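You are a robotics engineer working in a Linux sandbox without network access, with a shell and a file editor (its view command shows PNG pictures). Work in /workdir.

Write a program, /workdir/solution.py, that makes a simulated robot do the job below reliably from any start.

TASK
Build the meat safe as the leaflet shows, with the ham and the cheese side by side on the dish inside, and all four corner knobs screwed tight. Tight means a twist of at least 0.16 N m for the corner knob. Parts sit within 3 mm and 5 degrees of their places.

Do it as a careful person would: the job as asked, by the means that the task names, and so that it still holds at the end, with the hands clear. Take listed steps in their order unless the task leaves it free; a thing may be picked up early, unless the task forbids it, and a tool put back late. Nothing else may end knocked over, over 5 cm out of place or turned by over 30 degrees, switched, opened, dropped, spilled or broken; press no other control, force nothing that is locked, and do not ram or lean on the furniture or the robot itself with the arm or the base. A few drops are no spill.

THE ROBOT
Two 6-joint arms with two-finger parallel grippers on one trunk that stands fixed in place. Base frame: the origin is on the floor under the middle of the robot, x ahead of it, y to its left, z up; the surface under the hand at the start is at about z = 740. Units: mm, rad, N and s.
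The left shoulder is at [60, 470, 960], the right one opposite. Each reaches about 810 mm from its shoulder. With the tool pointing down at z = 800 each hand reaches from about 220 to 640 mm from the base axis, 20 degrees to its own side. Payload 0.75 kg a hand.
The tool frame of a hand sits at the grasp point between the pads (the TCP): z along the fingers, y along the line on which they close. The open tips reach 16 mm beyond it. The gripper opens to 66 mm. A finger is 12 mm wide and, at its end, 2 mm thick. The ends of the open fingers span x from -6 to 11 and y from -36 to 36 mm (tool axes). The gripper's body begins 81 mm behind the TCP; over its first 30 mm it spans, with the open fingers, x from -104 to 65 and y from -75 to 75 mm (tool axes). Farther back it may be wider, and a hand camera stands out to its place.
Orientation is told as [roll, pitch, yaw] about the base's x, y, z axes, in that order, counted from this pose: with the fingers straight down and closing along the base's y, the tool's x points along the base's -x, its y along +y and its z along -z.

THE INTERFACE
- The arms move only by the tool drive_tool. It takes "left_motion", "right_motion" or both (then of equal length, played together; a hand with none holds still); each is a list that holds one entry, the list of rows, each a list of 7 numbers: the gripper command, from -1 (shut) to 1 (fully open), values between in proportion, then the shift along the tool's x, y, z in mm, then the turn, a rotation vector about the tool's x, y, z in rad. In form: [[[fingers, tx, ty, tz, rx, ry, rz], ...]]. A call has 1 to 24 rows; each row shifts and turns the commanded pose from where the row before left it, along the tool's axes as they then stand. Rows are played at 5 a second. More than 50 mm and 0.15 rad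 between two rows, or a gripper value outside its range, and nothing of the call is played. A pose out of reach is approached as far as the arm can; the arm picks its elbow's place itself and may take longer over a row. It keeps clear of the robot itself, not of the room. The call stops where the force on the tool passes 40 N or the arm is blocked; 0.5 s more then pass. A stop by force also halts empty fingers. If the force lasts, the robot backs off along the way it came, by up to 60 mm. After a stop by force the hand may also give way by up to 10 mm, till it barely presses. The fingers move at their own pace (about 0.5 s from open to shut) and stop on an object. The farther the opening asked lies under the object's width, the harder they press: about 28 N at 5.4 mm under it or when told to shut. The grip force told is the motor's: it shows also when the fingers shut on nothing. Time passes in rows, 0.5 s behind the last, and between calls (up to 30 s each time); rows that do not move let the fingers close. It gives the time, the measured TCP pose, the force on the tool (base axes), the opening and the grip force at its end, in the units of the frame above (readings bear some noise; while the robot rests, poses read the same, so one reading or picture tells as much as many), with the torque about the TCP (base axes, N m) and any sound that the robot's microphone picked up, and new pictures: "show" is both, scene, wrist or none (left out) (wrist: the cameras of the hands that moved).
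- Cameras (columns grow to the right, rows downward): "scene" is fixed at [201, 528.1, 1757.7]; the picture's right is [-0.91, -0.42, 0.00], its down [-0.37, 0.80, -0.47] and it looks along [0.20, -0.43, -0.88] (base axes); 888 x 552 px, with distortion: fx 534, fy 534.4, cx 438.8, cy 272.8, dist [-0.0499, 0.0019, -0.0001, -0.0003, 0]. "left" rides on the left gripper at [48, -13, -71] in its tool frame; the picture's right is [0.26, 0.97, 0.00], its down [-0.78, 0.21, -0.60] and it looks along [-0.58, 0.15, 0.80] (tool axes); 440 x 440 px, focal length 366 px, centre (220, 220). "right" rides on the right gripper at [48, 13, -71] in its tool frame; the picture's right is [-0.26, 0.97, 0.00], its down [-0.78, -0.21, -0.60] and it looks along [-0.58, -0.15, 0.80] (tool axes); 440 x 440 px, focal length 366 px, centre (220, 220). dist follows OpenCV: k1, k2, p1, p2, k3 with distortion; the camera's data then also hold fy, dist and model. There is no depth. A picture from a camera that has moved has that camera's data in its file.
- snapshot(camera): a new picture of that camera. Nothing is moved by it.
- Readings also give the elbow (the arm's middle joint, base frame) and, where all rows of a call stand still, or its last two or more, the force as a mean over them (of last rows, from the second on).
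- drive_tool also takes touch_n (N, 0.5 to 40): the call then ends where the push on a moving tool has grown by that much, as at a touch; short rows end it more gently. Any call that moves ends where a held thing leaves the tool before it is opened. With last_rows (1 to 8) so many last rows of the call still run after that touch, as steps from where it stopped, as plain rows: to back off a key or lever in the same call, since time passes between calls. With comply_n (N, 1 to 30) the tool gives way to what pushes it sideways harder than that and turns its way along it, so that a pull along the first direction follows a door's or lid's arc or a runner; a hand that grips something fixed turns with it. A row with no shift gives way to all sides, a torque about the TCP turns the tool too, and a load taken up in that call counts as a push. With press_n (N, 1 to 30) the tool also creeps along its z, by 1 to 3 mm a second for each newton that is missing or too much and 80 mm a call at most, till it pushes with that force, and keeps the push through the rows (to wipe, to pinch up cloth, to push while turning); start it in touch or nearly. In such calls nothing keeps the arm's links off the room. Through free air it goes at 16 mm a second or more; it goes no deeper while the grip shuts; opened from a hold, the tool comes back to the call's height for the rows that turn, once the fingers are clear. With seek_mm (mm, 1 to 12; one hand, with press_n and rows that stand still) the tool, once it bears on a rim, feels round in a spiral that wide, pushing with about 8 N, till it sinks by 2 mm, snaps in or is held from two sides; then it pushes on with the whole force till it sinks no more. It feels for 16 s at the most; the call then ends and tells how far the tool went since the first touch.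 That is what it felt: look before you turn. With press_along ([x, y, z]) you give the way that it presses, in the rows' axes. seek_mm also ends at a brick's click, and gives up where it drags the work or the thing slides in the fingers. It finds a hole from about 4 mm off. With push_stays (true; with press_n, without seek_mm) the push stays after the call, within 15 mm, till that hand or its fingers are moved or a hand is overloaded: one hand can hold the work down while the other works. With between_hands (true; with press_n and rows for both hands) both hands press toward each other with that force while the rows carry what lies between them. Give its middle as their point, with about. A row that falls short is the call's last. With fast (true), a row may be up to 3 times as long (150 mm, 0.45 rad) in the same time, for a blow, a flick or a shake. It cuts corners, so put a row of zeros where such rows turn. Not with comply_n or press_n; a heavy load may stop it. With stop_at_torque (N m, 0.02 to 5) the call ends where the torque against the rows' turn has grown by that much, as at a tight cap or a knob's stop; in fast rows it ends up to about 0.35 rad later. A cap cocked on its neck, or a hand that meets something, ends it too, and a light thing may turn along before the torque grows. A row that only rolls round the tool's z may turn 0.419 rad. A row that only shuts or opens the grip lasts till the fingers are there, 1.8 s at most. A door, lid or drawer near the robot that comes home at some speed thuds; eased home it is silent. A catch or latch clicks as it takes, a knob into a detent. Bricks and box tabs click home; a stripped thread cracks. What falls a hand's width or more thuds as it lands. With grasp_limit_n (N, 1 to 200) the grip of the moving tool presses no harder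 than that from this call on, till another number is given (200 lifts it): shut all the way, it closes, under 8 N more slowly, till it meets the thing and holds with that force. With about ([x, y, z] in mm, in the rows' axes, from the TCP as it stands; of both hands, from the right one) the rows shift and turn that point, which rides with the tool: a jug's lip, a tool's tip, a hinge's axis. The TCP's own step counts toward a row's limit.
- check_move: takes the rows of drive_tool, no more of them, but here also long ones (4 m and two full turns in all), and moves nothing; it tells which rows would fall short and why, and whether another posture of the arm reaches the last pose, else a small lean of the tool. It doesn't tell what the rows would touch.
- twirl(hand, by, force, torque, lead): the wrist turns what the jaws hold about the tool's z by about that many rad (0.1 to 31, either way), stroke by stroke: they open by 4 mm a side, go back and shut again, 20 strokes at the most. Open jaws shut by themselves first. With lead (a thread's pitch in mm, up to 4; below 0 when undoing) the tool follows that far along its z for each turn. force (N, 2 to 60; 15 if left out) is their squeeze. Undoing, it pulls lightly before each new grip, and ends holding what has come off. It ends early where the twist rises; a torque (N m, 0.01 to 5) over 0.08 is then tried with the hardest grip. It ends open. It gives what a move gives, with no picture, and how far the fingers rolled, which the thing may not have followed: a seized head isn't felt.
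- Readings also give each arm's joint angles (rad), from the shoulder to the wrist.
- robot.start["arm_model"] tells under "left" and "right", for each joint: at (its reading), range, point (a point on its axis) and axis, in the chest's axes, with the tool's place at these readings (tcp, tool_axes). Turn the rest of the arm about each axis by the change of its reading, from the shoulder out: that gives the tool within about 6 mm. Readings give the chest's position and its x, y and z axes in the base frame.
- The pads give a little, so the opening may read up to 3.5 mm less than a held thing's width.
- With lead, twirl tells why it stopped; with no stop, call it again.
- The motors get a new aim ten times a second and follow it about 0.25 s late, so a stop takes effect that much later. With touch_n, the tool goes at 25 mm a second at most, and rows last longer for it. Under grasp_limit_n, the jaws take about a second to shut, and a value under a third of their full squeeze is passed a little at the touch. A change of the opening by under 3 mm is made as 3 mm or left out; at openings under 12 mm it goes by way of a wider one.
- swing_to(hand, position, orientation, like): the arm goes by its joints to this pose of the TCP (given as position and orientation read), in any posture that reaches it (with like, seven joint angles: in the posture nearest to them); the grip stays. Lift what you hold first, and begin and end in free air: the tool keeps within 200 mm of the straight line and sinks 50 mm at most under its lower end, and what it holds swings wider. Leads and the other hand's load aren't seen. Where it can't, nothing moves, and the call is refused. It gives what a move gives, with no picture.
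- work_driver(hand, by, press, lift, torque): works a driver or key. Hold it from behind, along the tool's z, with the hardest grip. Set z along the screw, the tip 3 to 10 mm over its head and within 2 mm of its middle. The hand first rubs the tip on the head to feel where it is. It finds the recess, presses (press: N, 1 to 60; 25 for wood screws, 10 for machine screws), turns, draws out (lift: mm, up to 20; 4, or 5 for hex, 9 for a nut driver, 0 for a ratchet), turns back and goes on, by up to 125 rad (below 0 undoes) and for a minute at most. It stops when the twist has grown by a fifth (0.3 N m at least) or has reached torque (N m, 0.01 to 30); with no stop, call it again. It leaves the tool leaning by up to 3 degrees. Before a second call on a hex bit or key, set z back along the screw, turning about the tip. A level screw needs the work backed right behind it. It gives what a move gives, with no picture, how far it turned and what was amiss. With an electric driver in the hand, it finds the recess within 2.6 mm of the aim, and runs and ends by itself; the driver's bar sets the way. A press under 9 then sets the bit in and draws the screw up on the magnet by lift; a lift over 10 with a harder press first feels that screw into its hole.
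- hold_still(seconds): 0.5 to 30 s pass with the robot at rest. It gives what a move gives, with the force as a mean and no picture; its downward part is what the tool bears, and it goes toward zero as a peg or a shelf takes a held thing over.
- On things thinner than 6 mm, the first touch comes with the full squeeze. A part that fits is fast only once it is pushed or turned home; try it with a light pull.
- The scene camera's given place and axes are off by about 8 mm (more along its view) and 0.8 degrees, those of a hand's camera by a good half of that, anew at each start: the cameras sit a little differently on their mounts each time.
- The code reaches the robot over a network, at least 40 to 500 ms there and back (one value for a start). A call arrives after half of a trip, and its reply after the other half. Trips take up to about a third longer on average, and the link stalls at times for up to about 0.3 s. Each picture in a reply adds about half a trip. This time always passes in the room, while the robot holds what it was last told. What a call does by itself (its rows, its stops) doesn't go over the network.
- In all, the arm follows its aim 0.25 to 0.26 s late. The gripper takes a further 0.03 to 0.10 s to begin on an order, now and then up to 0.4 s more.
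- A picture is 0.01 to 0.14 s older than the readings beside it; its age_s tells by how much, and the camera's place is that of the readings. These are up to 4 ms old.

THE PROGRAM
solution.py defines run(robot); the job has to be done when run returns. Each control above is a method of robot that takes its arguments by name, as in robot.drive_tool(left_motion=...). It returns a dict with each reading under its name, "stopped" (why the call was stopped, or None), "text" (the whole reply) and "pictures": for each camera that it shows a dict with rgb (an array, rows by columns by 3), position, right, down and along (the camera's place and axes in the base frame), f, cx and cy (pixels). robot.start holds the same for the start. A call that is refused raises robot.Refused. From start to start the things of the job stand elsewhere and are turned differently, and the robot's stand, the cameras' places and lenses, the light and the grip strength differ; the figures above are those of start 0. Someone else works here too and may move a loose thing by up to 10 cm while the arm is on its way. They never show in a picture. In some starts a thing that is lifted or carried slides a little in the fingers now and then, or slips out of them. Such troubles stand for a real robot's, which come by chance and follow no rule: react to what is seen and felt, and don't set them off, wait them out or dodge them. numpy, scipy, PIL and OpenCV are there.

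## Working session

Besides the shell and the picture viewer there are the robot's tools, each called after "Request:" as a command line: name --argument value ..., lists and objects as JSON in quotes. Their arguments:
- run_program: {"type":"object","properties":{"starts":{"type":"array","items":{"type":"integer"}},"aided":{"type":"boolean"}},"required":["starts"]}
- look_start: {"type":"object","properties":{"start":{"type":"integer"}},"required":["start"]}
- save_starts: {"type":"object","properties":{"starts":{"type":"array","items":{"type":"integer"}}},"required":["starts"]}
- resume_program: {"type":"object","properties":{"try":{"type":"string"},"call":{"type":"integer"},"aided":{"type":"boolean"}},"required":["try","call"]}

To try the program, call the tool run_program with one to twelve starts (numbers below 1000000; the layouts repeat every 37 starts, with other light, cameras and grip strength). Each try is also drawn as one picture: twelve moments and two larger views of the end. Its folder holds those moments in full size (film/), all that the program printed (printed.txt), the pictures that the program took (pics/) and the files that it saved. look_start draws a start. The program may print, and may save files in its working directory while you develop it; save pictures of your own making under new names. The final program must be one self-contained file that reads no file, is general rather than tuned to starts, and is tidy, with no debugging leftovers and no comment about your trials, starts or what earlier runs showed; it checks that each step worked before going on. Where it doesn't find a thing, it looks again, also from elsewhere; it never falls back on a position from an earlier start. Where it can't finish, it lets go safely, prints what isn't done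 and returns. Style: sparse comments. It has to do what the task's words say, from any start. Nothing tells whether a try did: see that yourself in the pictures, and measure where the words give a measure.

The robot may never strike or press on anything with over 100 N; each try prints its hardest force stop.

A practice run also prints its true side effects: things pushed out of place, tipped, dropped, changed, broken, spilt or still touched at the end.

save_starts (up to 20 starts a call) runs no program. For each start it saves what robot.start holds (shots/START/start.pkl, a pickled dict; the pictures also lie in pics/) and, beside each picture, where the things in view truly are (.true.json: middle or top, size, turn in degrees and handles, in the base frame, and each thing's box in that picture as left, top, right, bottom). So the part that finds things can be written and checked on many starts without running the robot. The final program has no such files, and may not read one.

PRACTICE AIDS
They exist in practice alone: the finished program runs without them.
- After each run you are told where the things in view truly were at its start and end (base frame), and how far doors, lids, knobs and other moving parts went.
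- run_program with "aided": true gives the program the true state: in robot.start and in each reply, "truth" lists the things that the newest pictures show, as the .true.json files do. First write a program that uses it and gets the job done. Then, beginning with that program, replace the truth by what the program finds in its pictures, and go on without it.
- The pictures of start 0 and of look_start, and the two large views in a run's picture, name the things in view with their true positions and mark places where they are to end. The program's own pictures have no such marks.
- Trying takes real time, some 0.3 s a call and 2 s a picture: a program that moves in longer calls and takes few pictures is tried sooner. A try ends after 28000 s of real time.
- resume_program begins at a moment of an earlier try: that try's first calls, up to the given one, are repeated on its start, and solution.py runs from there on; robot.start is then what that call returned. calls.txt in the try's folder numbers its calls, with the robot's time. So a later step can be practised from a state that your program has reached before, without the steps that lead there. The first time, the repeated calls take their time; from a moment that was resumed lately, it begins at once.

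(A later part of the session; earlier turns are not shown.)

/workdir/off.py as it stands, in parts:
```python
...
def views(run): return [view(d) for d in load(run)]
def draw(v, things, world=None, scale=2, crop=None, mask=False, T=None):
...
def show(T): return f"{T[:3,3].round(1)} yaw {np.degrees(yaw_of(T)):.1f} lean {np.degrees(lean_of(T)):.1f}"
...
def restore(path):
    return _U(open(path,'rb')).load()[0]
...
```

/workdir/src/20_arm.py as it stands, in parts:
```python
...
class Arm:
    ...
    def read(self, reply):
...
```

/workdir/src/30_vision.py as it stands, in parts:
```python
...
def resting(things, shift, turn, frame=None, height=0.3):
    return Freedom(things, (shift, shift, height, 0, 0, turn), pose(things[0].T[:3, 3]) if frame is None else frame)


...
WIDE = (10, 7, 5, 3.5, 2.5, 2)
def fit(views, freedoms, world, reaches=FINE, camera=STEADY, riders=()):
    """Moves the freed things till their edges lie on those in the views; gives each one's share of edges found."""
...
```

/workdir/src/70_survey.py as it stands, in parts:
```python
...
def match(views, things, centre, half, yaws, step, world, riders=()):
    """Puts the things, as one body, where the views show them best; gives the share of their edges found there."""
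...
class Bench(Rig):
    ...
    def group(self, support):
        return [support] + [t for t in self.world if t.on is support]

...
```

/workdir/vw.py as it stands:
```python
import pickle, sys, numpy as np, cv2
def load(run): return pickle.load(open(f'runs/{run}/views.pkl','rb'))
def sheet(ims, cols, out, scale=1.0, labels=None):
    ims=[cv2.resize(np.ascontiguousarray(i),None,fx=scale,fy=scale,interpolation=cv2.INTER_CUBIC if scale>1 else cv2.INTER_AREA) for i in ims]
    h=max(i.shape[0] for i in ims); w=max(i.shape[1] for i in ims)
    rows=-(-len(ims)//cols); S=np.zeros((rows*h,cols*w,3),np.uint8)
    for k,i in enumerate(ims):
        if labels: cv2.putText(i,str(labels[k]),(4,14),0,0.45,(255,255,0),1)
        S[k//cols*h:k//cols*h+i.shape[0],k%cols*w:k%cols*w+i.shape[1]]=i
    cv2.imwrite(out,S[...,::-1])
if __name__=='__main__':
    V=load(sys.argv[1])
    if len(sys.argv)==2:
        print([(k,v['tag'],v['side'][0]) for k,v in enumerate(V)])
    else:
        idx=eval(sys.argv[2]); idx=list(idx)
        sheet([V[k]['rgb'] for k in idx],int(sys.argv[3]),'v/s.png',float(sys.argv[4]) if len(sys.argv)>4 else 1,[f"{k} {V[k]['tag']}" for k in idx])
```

```bash
cd /workdir; for s in 1 3 8 10 20 25; do echo "== $s"; sed -n '/===== post/,$p' runs/046_start$s/log.txt | grep -E "PLAN|TROUBLE|STOP|sits|located|fallen|SPOT|FAILED|shut|try|find|orient" | cut -c1-170 | sed 's/   */ /g' | head -24; done
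```

```text
== 1
SPOT (np.float64(46.20975090549936), array([550., 380., 760.]))
 refind post [51] share 0.83 of 134 moved [-0.08 1.02 0.62 -0. -0. -0.23]
 refind post [51, 52] share 0.71 of 133 moved [ 0.06 0.08 0.54 -0. -0. -0.07]
 refind post [51, 52, 53] share 0.83 of 113 moved [ 0.1 0. 0.12 -0. -0. 0.2 ]
 shut 25.0 miss [ 1.25 0.3 0.45 -0.02 0.01 0.1 ]
 find post 0 0 [580.8 374.7 754. ] yaw -101.1 lean 0.0
 find post 1 0 [580.8 374.7 754. ] yaw -101.1 lean 0.0
 fallen [0.36 0.44]
 find post 2 0.44 [485.1 422.4 753.1] yaw -24.6 lean 90.0
 fallen [0.26 0.41]
 find post 3 0.41 [483.7 424.1 753.1] yaw -66.6 lean 90.0
 fallen [0.34 0.43]
 find post 4 0.43 [484.2 422.7 753.1] yaw -43.6 lean 90.0
 fallen [0.37 0.4 ]
 find post 5 0.4 [492. 419.7 753.1] yaw 153.8 lean 90.0
 fallen [0.32 0.54]
 find post 6 0.54 [483.1 413.5 753.1] yaw 149.9 lean 90.0
 find post 0 0 [580.8 374.7 754. ] yaw -101.1 lean 0.0
 find post 1 0 [580.8 374.7 754. ] yaw -101.1 lean 0.0
 fallen [0.4 0.56]
 find post 2 0.56 [412.1 591.5 753. ] yaw -153.4 lean 90.0
 fallen [0.37 0.52]
 find post 3 0.52 [410.5 607.9 753. ] yaw 179.7 lean 90.0
 fallen [0.43 0.42]
== 3
SPOT (np.float64(72.5789621266923), array([550., 440., 760.]))
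 refind post [50] share 0.74 of 117 moved [ 0.77 1.07 1. -0. 0. 0.68]
 refind post [50, 51] share 0.72 of 117 moved [-0.19 0.04 0.21 -0. 0. 0.02]
 refind post [50, 51, 52] share 0.70 of 114 moved [-0.08 0.06 -0.03 -0. 0. -0.09]
 shut 25.2 miss [-0.03 0.78 1.92 -0.1 -0.11 -0.28]
 find post 0 0 [578.6 438.4 754. ] yaw -94.4 lean 0.0
 find post 1 0 [578.6 438.4 754. ] yaw -94.4 lean 0.0
 fallen [0.32 0.82]
 find post 2 0.82 [532.1 411.5 753. ] yaw -68.7 lean 90.0
 fallen [0.25 0.81]
orient [0.86 0.55 0.48 0.72]
 located post [534. 412.4 753.2] yaw -129.4 lean 90.0
FAILED the post is out of reach
== 8
SPOT (np.float64(32.18430859306001), array([530., 340., 760.]))
 refind post [51] share 0.78 of 170 moved [-0.7 -0.23 0.31 0. 0. 0.06]
 refind post [51, 52] share 0.68 of 187 moved [ 0.05 -0.07 0.64 0. 0. 0. ]
 refind post [51, 52, 53] share 0.67 of 190 moved [-0.07 0.02 0.28 0. 0. -0.05]
 shut 25.5 miss [ 0.24 0.4 1.02 -0.01 -0.06 0.11]
 find post 0 0 [579.5 325.3 754. ] yaw 164.7 lean 0.0
 find post 1 0 [579.5 325.3 754. ] yaw 164.7 lean 0.0
 fallen [0.3 0.25]
 find post 2 0.3 [501.1 343.6 754. ] yaw -118.8 lean 0.0
 fallen [0.31 0.24]
 find post 3 0.31 [505.4 349.2 754.1] yaw -178.4 lean 0.0
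 fallen [0.34 0.25]
 find post 4 0.34 [504.2 351.6 754. ] yaw 113.2 lean 0.0
 fallen [0.3 0.24]
 find post 5 0.3 [505.9 348.9 754.1] yaw -175.0 lean 0.0
 fallen [0.35 0.25]
 find post 6 0.35 [504.6 312.3 754.1] yaw 157.4 lean 0.0
 find post 0 0 [579.5 325.3 754. ] yaw 164.7 lean 0.0
 find post 1 0 [579.5 325.3 754. ] yaw 164.7 lean 0.0
 fallen [0.44 0.53]
 find post 2 0.53 [420.4 598.8 753. ] yaw 162.4 lean 90.0
 fallen [0.44 0.53]
 find post 3 0.53 [420.4 598.8 753. ] yaw 162.4 lean 90.0
 fallen [0.43 0.53]
== 10
SPOT (np.float64(89.6340664672728), array([550., 380., 760.]))
 refind post [50] share 0.85 of 117 moved [ 0. 0.01 0.7 -0. 0. 0.31]
 refind post [50, 51] share 0.79 of 115 moved [-0.1 -0.03 0.32 -0. -0. 0.02]
 refind post [50, 51, 52] share 0.65 of 115 moved [-0.03 0.17 0.09 -0. -0. -0.04]
 shut 24.9 miss [ 0.3 0.41 1.18 -0.2 0.25 -0.24]
 find post 0 0 [580. 373.8 754. ] yaw -100.7 lean 0.0
 find post 1 0 [580. 373.8 754. ] yaw -100.7 lean 0.0
 fallen [0.29 0.72]
 find post 2 0.72 [574.9 435. 753. ] yaw 90.9 lean 90.0
 fallen [0.25 0.67]
orient [0.74 0.51 0.55 0.79]
 located post [572.7 435.1 752.7] yaw 86.9 lean 90.0
FAILED the post is out of reach
== 20
SPOT (np.float64(80.19246804442511), array([550., 440., 760.]))
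 refind post [61] share 0.76 of 133 moved [ 0.11 0.61 0.72 0. -0. 3.86]
 refind post [61, 62] share 0.63 of 132 moved [ 0.08 -0.03 0.1 0. -0. 0.76]
 refind post [61, 62, 63] share 0.63 of 134 moved [ 0.08 -0.34 -0.06 -0. 0. 2.43]
 shut 25.3 miss [ 1.14 -0.08 -0.06 -0.01 0.21 -0.2 ]
 find post 0 0 [583.4 440.3 754. ] yaw -90.4 lean 0.0
 find post 1 0 [583.4 440.3 754. ] yaw -90.4 lean 0.0
 fallen [0.62 0.41]
 find post 2 0.62 [629.1 440.2 754.2] yaw -90.8 lean 0.0
 fallen [0.52 0.25]
orient [0.52 0.39 0.42 0.52]
 located post [627.5 439.9 754.4] yaw -91.7 lean 0.0
PLAN post left 0.1 tilt 11 [ 0. 0. 106.] to [-89.8 0. 22.2] yaw -90.2 lean 0.0 call 191
 refind post [69] share 0.40 of 118 TROUBLE the post is not where it was
 find post 0 0 [627.5 439.9 754.4] yaw -91.7 lean 0.0
 find post 1 0 [627.5 439.9 754.4] yaw -91.7 lean 0.0
 fallen [0.62 0.45]
 find post 2 0.62 [568.9 441.2 754.2] yaw -92.2 lean 0.0
 fallen [0.59 0.35]
orient [0.59 0.45 0.5 0.64]
 located post [568.6 440.6 754.3] yaw 177.5 lean 0.0
PLAN post left 0.0 tilt 0 [ 0. 0. 106.] to [-89.8 0. 22.2] yaw -90.2 lean 0.0 call 203
 refind post [74] share 0.51 of 134 moved [ 2.48 -0.29 0.11 0. -0. 1.34]
 refind post [74, 75] share 0.43 of 138 moved [ 0.3 -0.48 -0.26 0. -0. 0.64]
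== 25
SPOT (np.float64(99.01128832394878), array([550., 420., 760.]))
 refind post [49] share 0.83 of 193 moved [-0.77 0.02 0.71 -0. -0. -0.51]
 refind post [49, 50] share 0.78 of 184 moved [ 0.02 0.14 0.47 -0. -0. 0.34]
 refind post [49, 50, 51] share 0.72 of 180 moved [-0.02 0.04 0.02 -0. -0. 0.06]
 shut 25.5 miss [ 0.18 0.59 0.73 -0.13 0.14 0.31]
 find post 0 0 [599.3 413.9 754. ] yaw 174.5 lean 0.0
 find post 1 0 [599.3 413.9 754. ] yaw 174.5 lean 0.0
 fallen [0.31 0.74]
 find post 2 0.74 [569.9 415.2 753. ] yaw -106.8 lean 90.0
 fallen [0.27 0.82]
orient [0.86 0.56 0.49 0.74]
 located post [567.7 417.1 752.9] yaw -168.0 lean 90.0
FAILED the post is out of reach
```

```bash
cd /workdir; sed -n '/===== post/,$p' runs/046_start20/log.txt | head -9 | cut -c1-200; python3 vw.py 046_start20 "[61,63,64,65,66,67]" 3 1; python3 - <<'EOF'
import pickle,numpy as np
np.set_printoptions(suppress=True,precision=1,linewidth=150)
S=pickle.load(open('/workdir/runs/046_start20/servo.pkl','rb'))
for r in S:
    if 165<r['call']<186: print(r['call'],r['side'],r['who'],r['held'],len(r['way']),(r['way'][-1]-r['q'])*1000,r['force'])
EOF
```

```text
===== post
SPOT (np.float64(80.19246804442511), array([550., 440., 760.]))
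   refind post [61] share 0.76 of 133 moved [ 0.11  0.61  0.72  0.   -0.    3.86]
   refind post [61, 62] share 0.63 of 132 moved [ 0.08 -0.03  0.1   0.   -0.    0.76]
   refind post [61, 62, 63] share 0.63 of 134 moved [ 0.08 -0.34 -0.06 -0.    0.    2.43]
   shut 25.3 miss [ 1.14 -0.08 -0.06 -0.01  0.21 -0.2 ]
   study post [64] share 0.75 of 79 moved [ 0.65 -0.75 -1.76 -0.18 -0.18 -2.87]
   find post 0 0 [583.4 440.3 754. ] yaw -90.4 lean 0.0
   find post 1 0 [583.4 440.3 754. ] yaw -90.4 lean 0.0
166 left move None 3 [-2.  -1.9 -1.6 -5.9 -1.8 -0.4] [0.1 0.  1.4]
168 left creep None 1 [-0.6 -0.5 -1.5 -1.  -2.4 -1.8] [0.4 0.6 1. ]
169 left creep None 1 [-0.4 -1.4 -2.  -2.6  2.3  5.2] [-0.1 -0.3  1.3]
170 left creep None 1 [-0.8 -0.9 -4.7  3.3  3.5 -3.9] [ 0.7 -1.   1.4]
171 left creep None 1 [-1.5  1.9 -0.3 -3.7 -4.   0.7] [-1.3  2.2  1.4]
173 left move post 5 [ -0.3 -16.7  -2.8   1.7  -1.1  -0.7] [ 1.  -1.2 -4.9]
174 left move post 4 [ -0.1 -16.5  -7.2  -3.4   2.9   4.2] [-0.1 -0.6 -5. ]
176 left travel post 45 [ 5.4  9.6 -0.5  6.7  5.  -8.5] [-0.7 -0.5  3.9]
179 left move None 4 [ 0.1 -5.   7.2 -0.7 -6.9  1.9] [ 0.  -0.1 -3.4]
182 left observe None 9 [ 0.4 -1.1 -2.1  1.4 -0.1  2.7] [-3.5  1.1 -1.9]
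184 left observe None 17 [-1.7  0.8  1.6 -1.6  0.1  1.8] [-5.7 -2.5 -1. ]
```

View /workdir/v/s.png

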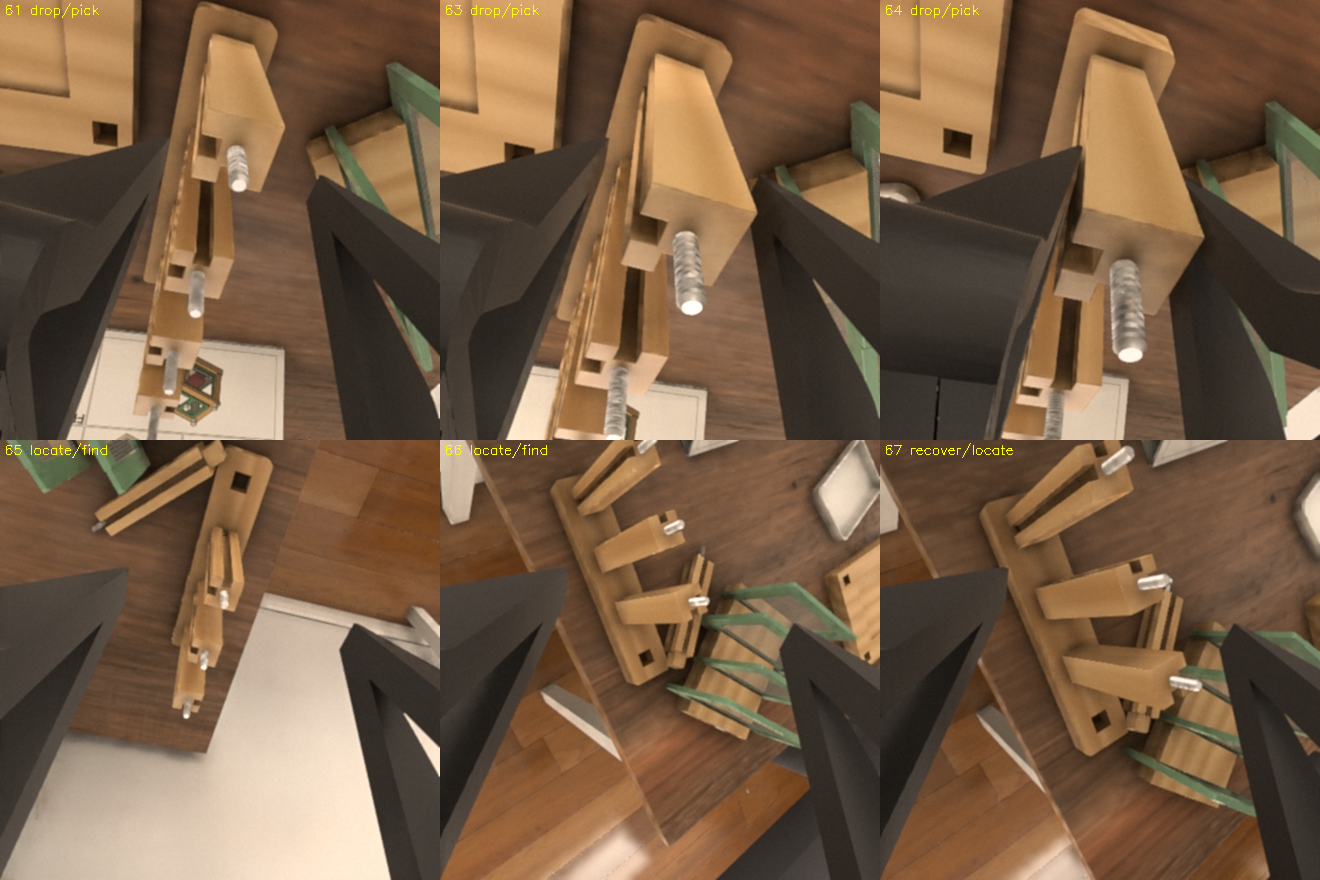

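```bash
cd /workdir; grep orient runs/046_start20/log.txt | head -4; cat > f5.py <<'EOF'
from off import *
V=views('046_start20'); j=restore('runs/046_start20/ck_survey.pkl')
print([show(p.T) for p in j.posts], show(j.post_rack.T))
p=min(j.posts,key=lambda p:p.T[0,3]); T0=p.T.copy()
out=[draw(V[i],[p],j.world,3,(130,0,220,330)) for i in (61,62,63)]
for idx in ([61],[61,62],[61,62,63]):
    print(fit([V[i] for i in idx],[resting([p],3,0.04,height=.7)],j.world,WIDE),show(p.T))
out+=[draw(V[i],[p],j.world,3,(130,0,220,330)) for i in (61,62,63)]
sheet(out,3,'v/s.png',0.65,list('abcdef'))
EOF
python3 f5.py; python3 - <<'EOF'
import glob,re,numpy as np
# cumulative yaw change of posts during refinds, and turn in hand after lifting
for f in sorted(glob.glob('/workdir/runs/04[036]_*/log.txt')+glob.glob('/workdir/runs/036_*/log.txt')):
    L=open(f).read().split('\n'); acc=0; res=[]
    for i,l in enumerate(L):
        if l.startswith('PLAN') or l.startswith('SPOT'): acc=0
        m=re.match(r'\s+refind post .*moved \[(.*)\]',l)
        if m: acc+=float(m.group(1).split()[5])
        if 'shut' in l and 'refind post' in L[i-1]:
            m=re.search(r'moved \[(.*?)\]',L[i+1])
            res.append(f"{acc:+.1f}/{float(m.group(1).split()[5]) if m else 0:+.1f}")
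    if res: print(f.split('/')[-2],' '.join(res))
EOF
```

```text
orient [0.67 0.55 0.65 0.79]
orient [0.47 0.6  0.73 0.58]
orient [0.62 0.47 0.61 0.82]
orient [0.71 0.55 0.47 0.67]
['[395.1 136.8 762.6] yaw -93.0 lean 0.0', '[455.4 133.7 762.7] yaw 177.2 lean 0.0', '[515.3 131.3 762.8] yaw -92.8 lean 0.0', '[575.1 127.8 762.6] yaw -2.9 lean 0.0'] [484.8 132.3 740.4] yaw -2.9 lean 0.0
[np.float64(0.7593984962406015)] [395.7 136.7 763.4] yaw -89.2 lean 0.0
[np.float64(0.6123188405797102)] [395.7 136.6 763.5] yaw -88.4 lean 0.0
[np.float64(0.6053921568627451)] [395.4 136.5 763.4] yaw -86.0 lean 0.0
036_start101 -0.4/+0.1 -0.5/+0.0 +0.0/-0.7 -0.1/-0.8
036_start102 -0.6/+0.0 +0.1/+0.4 +0.3/+0.5 +0.1/-0.5
036_start103 -0.1/+0.5 -0.1/-0.2 +0.5/-0.5 -1.0/+0.2 +1.8/+0.4
036_start104 -0.6/+0.1 +0.4/+0.8 -0.6/-0.2 +0.4/+0.5
036_start106 +0.5/-0.4 -0.8/+0.8 -0.1/-0.5 +0.2/-0.0 +0.1/-0.2
036_start108 -0.5/+0.3 -0.9/-0.6 -0.1/-1.8 -0.1/-1.1 +0.6/+0.5 -1.3/+0.7
036_start110 +0.2/-0.3 -0.2/-0.1 -0.3/+1.0 -0.2/+0.2 -0.4/-0.3
036_start112 -0.2/-0.2 +1.9/-2.4 -0.5/-0.2 +0.1/+0.5
043_start101 -0.1/-0.2 -0.2/-0.4 +0.3/-0.7 +0.5/+0.4
043_start102 -0.2/-0.5 -0.2/+0.5 +0.5/+0.5 +0.5/+0.1
043_start107 -0.7/+0.4 +0.4/+1.2 +0.4/+0.2 +0.6/+1.7
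043_start109 -0.7/-1.3 -0.1/-0.7 +0.8/-0.1 +0.5/+0.2
043_start110 +0.1/-0.1 -0.7/-0.3 -0.5/+0.6 -0.6/+0.2
043_start111 -0.1/+0.6 +0.1/+0.1 +0.2/-0.3 -0.2/-0.3
043_start115 -0.2/+0.6 -0.4/+0.3 +0.1/+0.6 +0.2/-0.4
043_start116 +0.3/+0.1 +0.4/+0.0 -1.2/-0.3 -2.1/+0.7 +0.1/-0.4
043_start117 -0.1/+0.6 -0.2/-0.2 +0.1/-0.9 +0.1/-0.9
043_start118 -0.4/-1.9 -0.7/+0.1 +0.4/-0.5 +0.6/+1.1
043_start68 +0.6/-0.0 -0.1/+0.7 +0.2/-0.8 +2.0/-0.5
046_start1 -0.1/+0.9
046_start10 +0.3/+0.1
046_start20 +7.1/-2.9 +2.9/-0.0
046_start25 -0.1/-0.1
046_start3 +0.6/+0.8
046_start8 +0.0/+0.4
```

View /workdir/v/s.png

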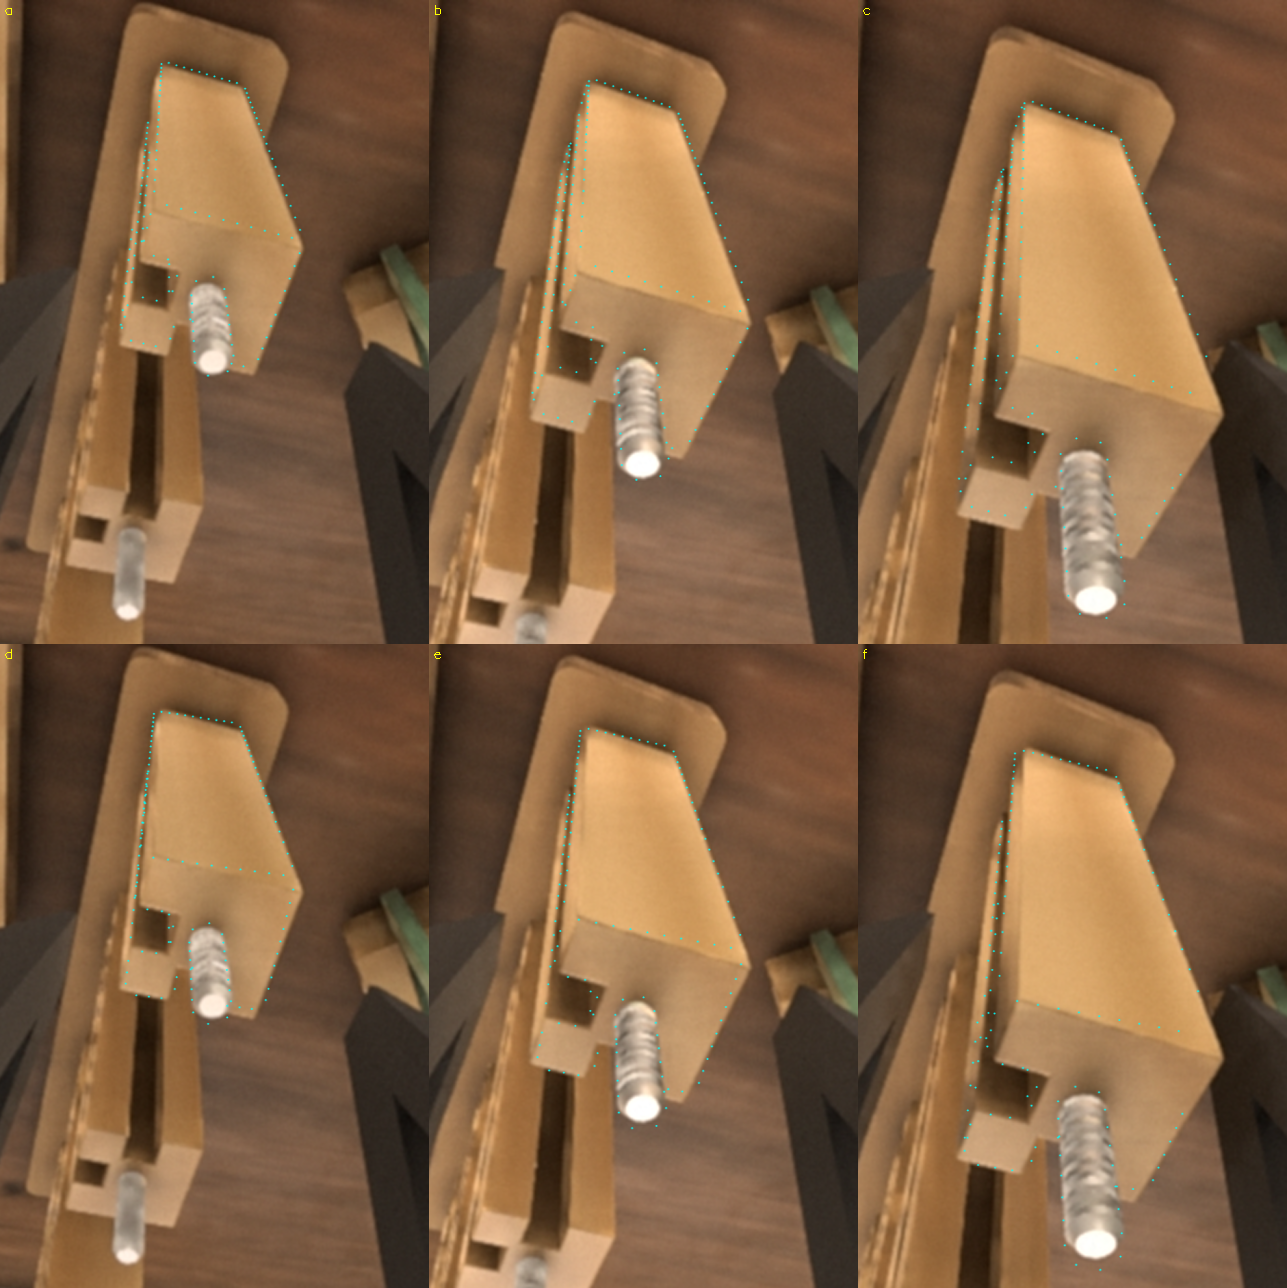

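```bash
cd /workdir; python3 - <<'EOF'
import glob,re,numpy as np
m=[]
for f in sorted(glob.glob('/workdir/runs/04[03-6]_*/log.txt')+glob.glob('/workdir/runs/036_*/log.txt')):
    L=open(f).read().split('CHECKPOINT survey')[0]
    r=[]
    for l in re.findall(r'orient \[(.*)\]',L):
        v=np.array(l.split(),float); s=np.sort(v); r.append(f'{v.argmax()}:{s[-1]-s[-2]:.2f}'); m.append(s[-1]-s[-2])
    if r and (min(m[-4:])<0.08 or ''.join(x[0] for x in r) not in ('3230','2101')): print(f.split('/')[-2],r)
print(np.percentile(m,[0,1,5,25,50]),len(m))
for f in sorted(glob.glob('/workdir/runs/*/log.txt')):
    L=open(f).read().split('\n'); last=''
    for i,l in enumerate(L):
        if l.startswith('PLAN'): last=l[:40]; n=i
        if 'TROUBLE' in l and 'left the tool' in l: print(f.split('/')[-2],last,'|',i-n,'|',L[i-2][:60].strip(),'|',l[30:60])
EOF
```

```text
036_start100 ['2:0.17', '1:0.11', '0:0.14', '0:0.03']
036_start101 ['3:0.05', '2:0.17', '3:0.15', '0:0.16']
036_start102 ['2:0.02', '2:0.09', '3:0.14', '0:0.15']
036_start103 ['2:0.09', '1:0.15', '0:0.13', '1:0.04']
036_start106 ['3:0.08', '2:0.18', '3:0.17', '0:0.07']
036_start109 ['2:0.12', '1:0.14', '0:0.16', '1:0.06']
036_start110 ['0:0.09', '2:0.10', '3:0.07', '0:0.17']
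036_start111 ['2:0.18', '1:0.12', '0:0.14', '1:0.02']
036_start112 ['3:0.03', '2:0.18', '3:0.09', '0:0.16']
043_start101 ['3:0.07', '2:0.17', '3:0.13', '0:0.13']
043_start102 ['3:0.08', '2:0.11', '3:0.13', '0:0.17']
043_start109 ['2:0.11', '1:0.14', '0:0.17', '1:0.02']
043_start110 ['3:0.04', '2:0.14', '3:0.15', '0:0.18']
043_start111 ['2:0.14', '1:0.11', '0:0.13', '1:0.06']
043_start115 ['2:0.16', '1:0.12', '0:0.15', '1:0.07']
043_start117 ['2:0.09', '1:0.18', '0:0.07', '1:0.05']
043_start118 ['2:0.09', '1:0.14', '0:0.13', '1:0.05']
043_start68 ['3:0.04', '2:0.15', '3:0.12', '0:0.10']
045_start0 ['3:0.05', '2:0.15', '3:0.14', '0:0.15']
045_start13 ['2:0.11', '1:0.12', '0:0.13', '1:0.03']
045_start15 ['3:0.04', '2:0.16', '3:0.09', '0:0.03']
045_start2 ['2:0.17', '1:0.12', '0:0.12', '1:0.05']
045_start21 ['3:0.07', '2:0.18', '3:0.13', '0:0.13']
045_start26 ['3:0.08', '2:0.11', '3:0.08', '0:0.15']
045_start27 ['3:0.04', '2:0.09', '3:0.15', '0:0.12']
045_start31 ['2:0.14', '1:0.11', '0:0.13', '1:0.04']
045_start35 ['2:0.10', '1:0.13', '0:0.15', '1:0.06']
045_start7 ['3:0.08', '2:0.15', '3:0.10', '0:0.14']
046_start10 ['3:0.07', '2:0.13', '3:0.14', '0:0.12']
046_start20 ['3:0.12', '2:0.13', '3:0.20', '0:0.04']
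046_start22 ['3:0.08', '2:0.04', '3:0.14', '0:0.14']
046_start6 ['3:0.05', '2:0.07', '3:0.06', '0:0.17']
046_start8 ['2:0.15', '1:0.07', '0:0.15', '1:0.07']
[0.02 0.02 0.04 0.09 0.13] 184
041_start17 PLAN cheese right 0.5 tilt 28 [ 0.  0. 2 | 7 | study cheese [3] share 0.82 of 34 moved [-1.23 -0.07  2.3 | pped in row 7 (right hand): th
042_start17 PLAN ham right 7.6 tilt 41 [-2.45  0.    | 6 | shut 55.9 miss [-0.47 -0.87  0.71  0.04  0.09  0.07] | pped in row 3 (right hand): th
042_start17 PLAN ham right 8.7 tilt 35 [-2.89  0.54  | 6 | shut 58.0 miss [-0.71  0.24  0.72 -0.28 -0.04  0.07] | pped in row 3 (right hand): th
043_start101 PLAN cheese right 0.1 tilt 11 [ 0.  0. 2 | 7 | study cheese [85] share 0.88 of 32 moved [-1.12 -0.27  1. | pped in row 7 (right hand): th
043_start111 PLAN ham right 7.4 tilt 36 [-2.45  0.    | 6 | shut 54.9 miss [-3.49 -0.79  0.36  0.36 -0.09  0.29] | pped in row 4 (right hand): th
043_start111 PLAN ham right 8.1 tilt 35 [-2.89  0.54  | 6 | shut 57.0 miss [-1.18 -1.81 -0.27  0.09 -0.43 -0.11] | pped in row 4 (right hand): th
043_start111 PLAN ham right 8.8 tilt 41 [-2.96  0.54  | 6 | shut 58.3 miss [-1.42 -0.66  0.3   0.32 -0.32  0.29] | pped in row 4 (right hand): th
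043_start111 PLAN ham right 9.9 tilt 46 [-3.03  0.55  | 6 | shut 58.3 miss [-0.13 -1.06  0.17 -0.02  0.14 -0.08] | pped in row 4 (right hand): th
043_start111 PLAN ham right 13.0 tilt 46 [ -3.03 -19. | 6 | shut 57.4 miss [-2.73 -0.53 -0.27  0.18  0.02  0.34] | pped in row 3 (right hand): th
043_start111 PLAN ham right 10.3 tilt 47 [ -2.45 -10. | 6 | shut 55.5 miss [-1.68  0.53  0.15 -0.34 -0.12  0.48] | pped in row 4 (right hand): th
043_start116 PLAN top frame right 0.5 tilt 0 [  0.  - | 7 | study top frame [347] share 0.92 of 53 moved [-0.16 -0.48 | pped in row 9 (right hand): th
043_start117 PLAN knob right 3.0 tilt 46 [ 0.   3.  2 | 7 | study knob [290] share 0.62 of 29 moved [-0.79 -0.05  0.9 | pped in row 7 (right hand): th
043_start118 PLAN ham right 8.0 tilt 30 [-2.82  0.53  | 6 | shut 57.1 miss [-2.28 -0.51 -0.07  0.1  -0.27 -0.28] | pped in row 4 (right hand): th
043_start118 PLAN ham right 9.3 tilt 41 [-2.96  0.54  | 6 | shut 57.5 miss [-1.7  -2.49  0.59  0.44 -0.51  0.32] | pped in row 4 (right hand): th
043_start118 PLAN ham right 3.6 tilt 42 [ -3.16 -11.0 | 2 | PLAN ham right 3.6 tilt 42 [ -3.16 -11.08  31.04]   to [-15. | pped in row 5 (right hand): th
045_start21 PLAN dish left 1.9 tilt 28 [ 0.  48.5 23 | 7 | study dish [45] share 0.58 of 6 moved [ 0.58 -0.41  8.98 | ped in row 6 (left hand): the 
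```

```bash
cd /workdir; ls; wc -l src/*.py; cp -r src src_bak8; cat mk.sh final.py exp6.py
```

```text
a1.py
a2.py
a3.py
a4.py
b1.py
b2.py
b3.py
b4.py
b5.py
b6.py
c1.py
c2.py
cal1.pkl
cal1.py
cal2.py
cal3.py
cal4.py
d1.py
d2.py
d3.py
d4.py
d5.py
e1.py
e10.py
e11.py
e12.py
e13.py
e14.py
e15.py
e16.py
e17.py
e2.py
e3.py
e4.py
e5.py
e6.py
e7.py
e8.py
e9.py
ed1.py
ev.py
exp1.py
exp10.py
exp11.py
exp12.py
exp13.py
exp14.py
exp15.py
exp15a.py
exp16.py
exp17.py
exp18.py
exp19.py
exp2.py
exp20.py
exp3.py
exp4.py
exp5.py
exp6.py
exp7.py
exp8.py
exp9.py
f1.py
f2.py
f3.py
f4.py
f5.py
final.py
fr1.py
kin0.py
lay.py
lib0.py
m1.py
m2.py
m3.py
m4.py
m5.py
mk.sh
montage.py
o1.txt
o2.txt
off.py
pics
pl1.py
plot.py
runs
s1.py
s2.py
shots
solution.py
src
src_bak1
src_bak2
src_bak3
src_bak4
src_bak5
src_bak6
src_bak7
st.py
start0
sub.py
t1.py
t2.py
t3.py
t4.py
t5.py
v
vw.py
   134 src/10_math.py
   200 src/20_arm.py
   326 src/30_vision.py
   203 src/40_parts.py
    59 src/50_calib.py
   145 src/60_rig.py
   192 src/70_survey.py
   189 src/75_plan.py
   425 src/80_handle.py
   175 src/85_job.py
    19 src/90_run.py
    79 src/dev.py
  2146 total
#!/bin/bash
cd /workdir; cat src/[1-9]*.py src/dev.py $1 > solution.py; python3 -c "import ast;ast.parse(open('solution.py').read())"
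# builds the final solution.py (no dev code)
import glob, re, ast
s=''.join(open(f).read() for f in sorted(glob.glob('src/[1-9]*.py')))
out=[l for l in s.split('\n') if not re.match(r'\s*(note\(|self\.misses = |n = len\(twists\))', l)]
s='\n'.join(out)
ast.parse(s)
for w in ('note(','CALLS','LAST','deg(','show(','.index for'): assert w not in s,w
open('solution.py','w').write(s)
print(len(out),'lines; longest',max(map(len,out)))

def run(robot):
    steps(robot, ALL)
```

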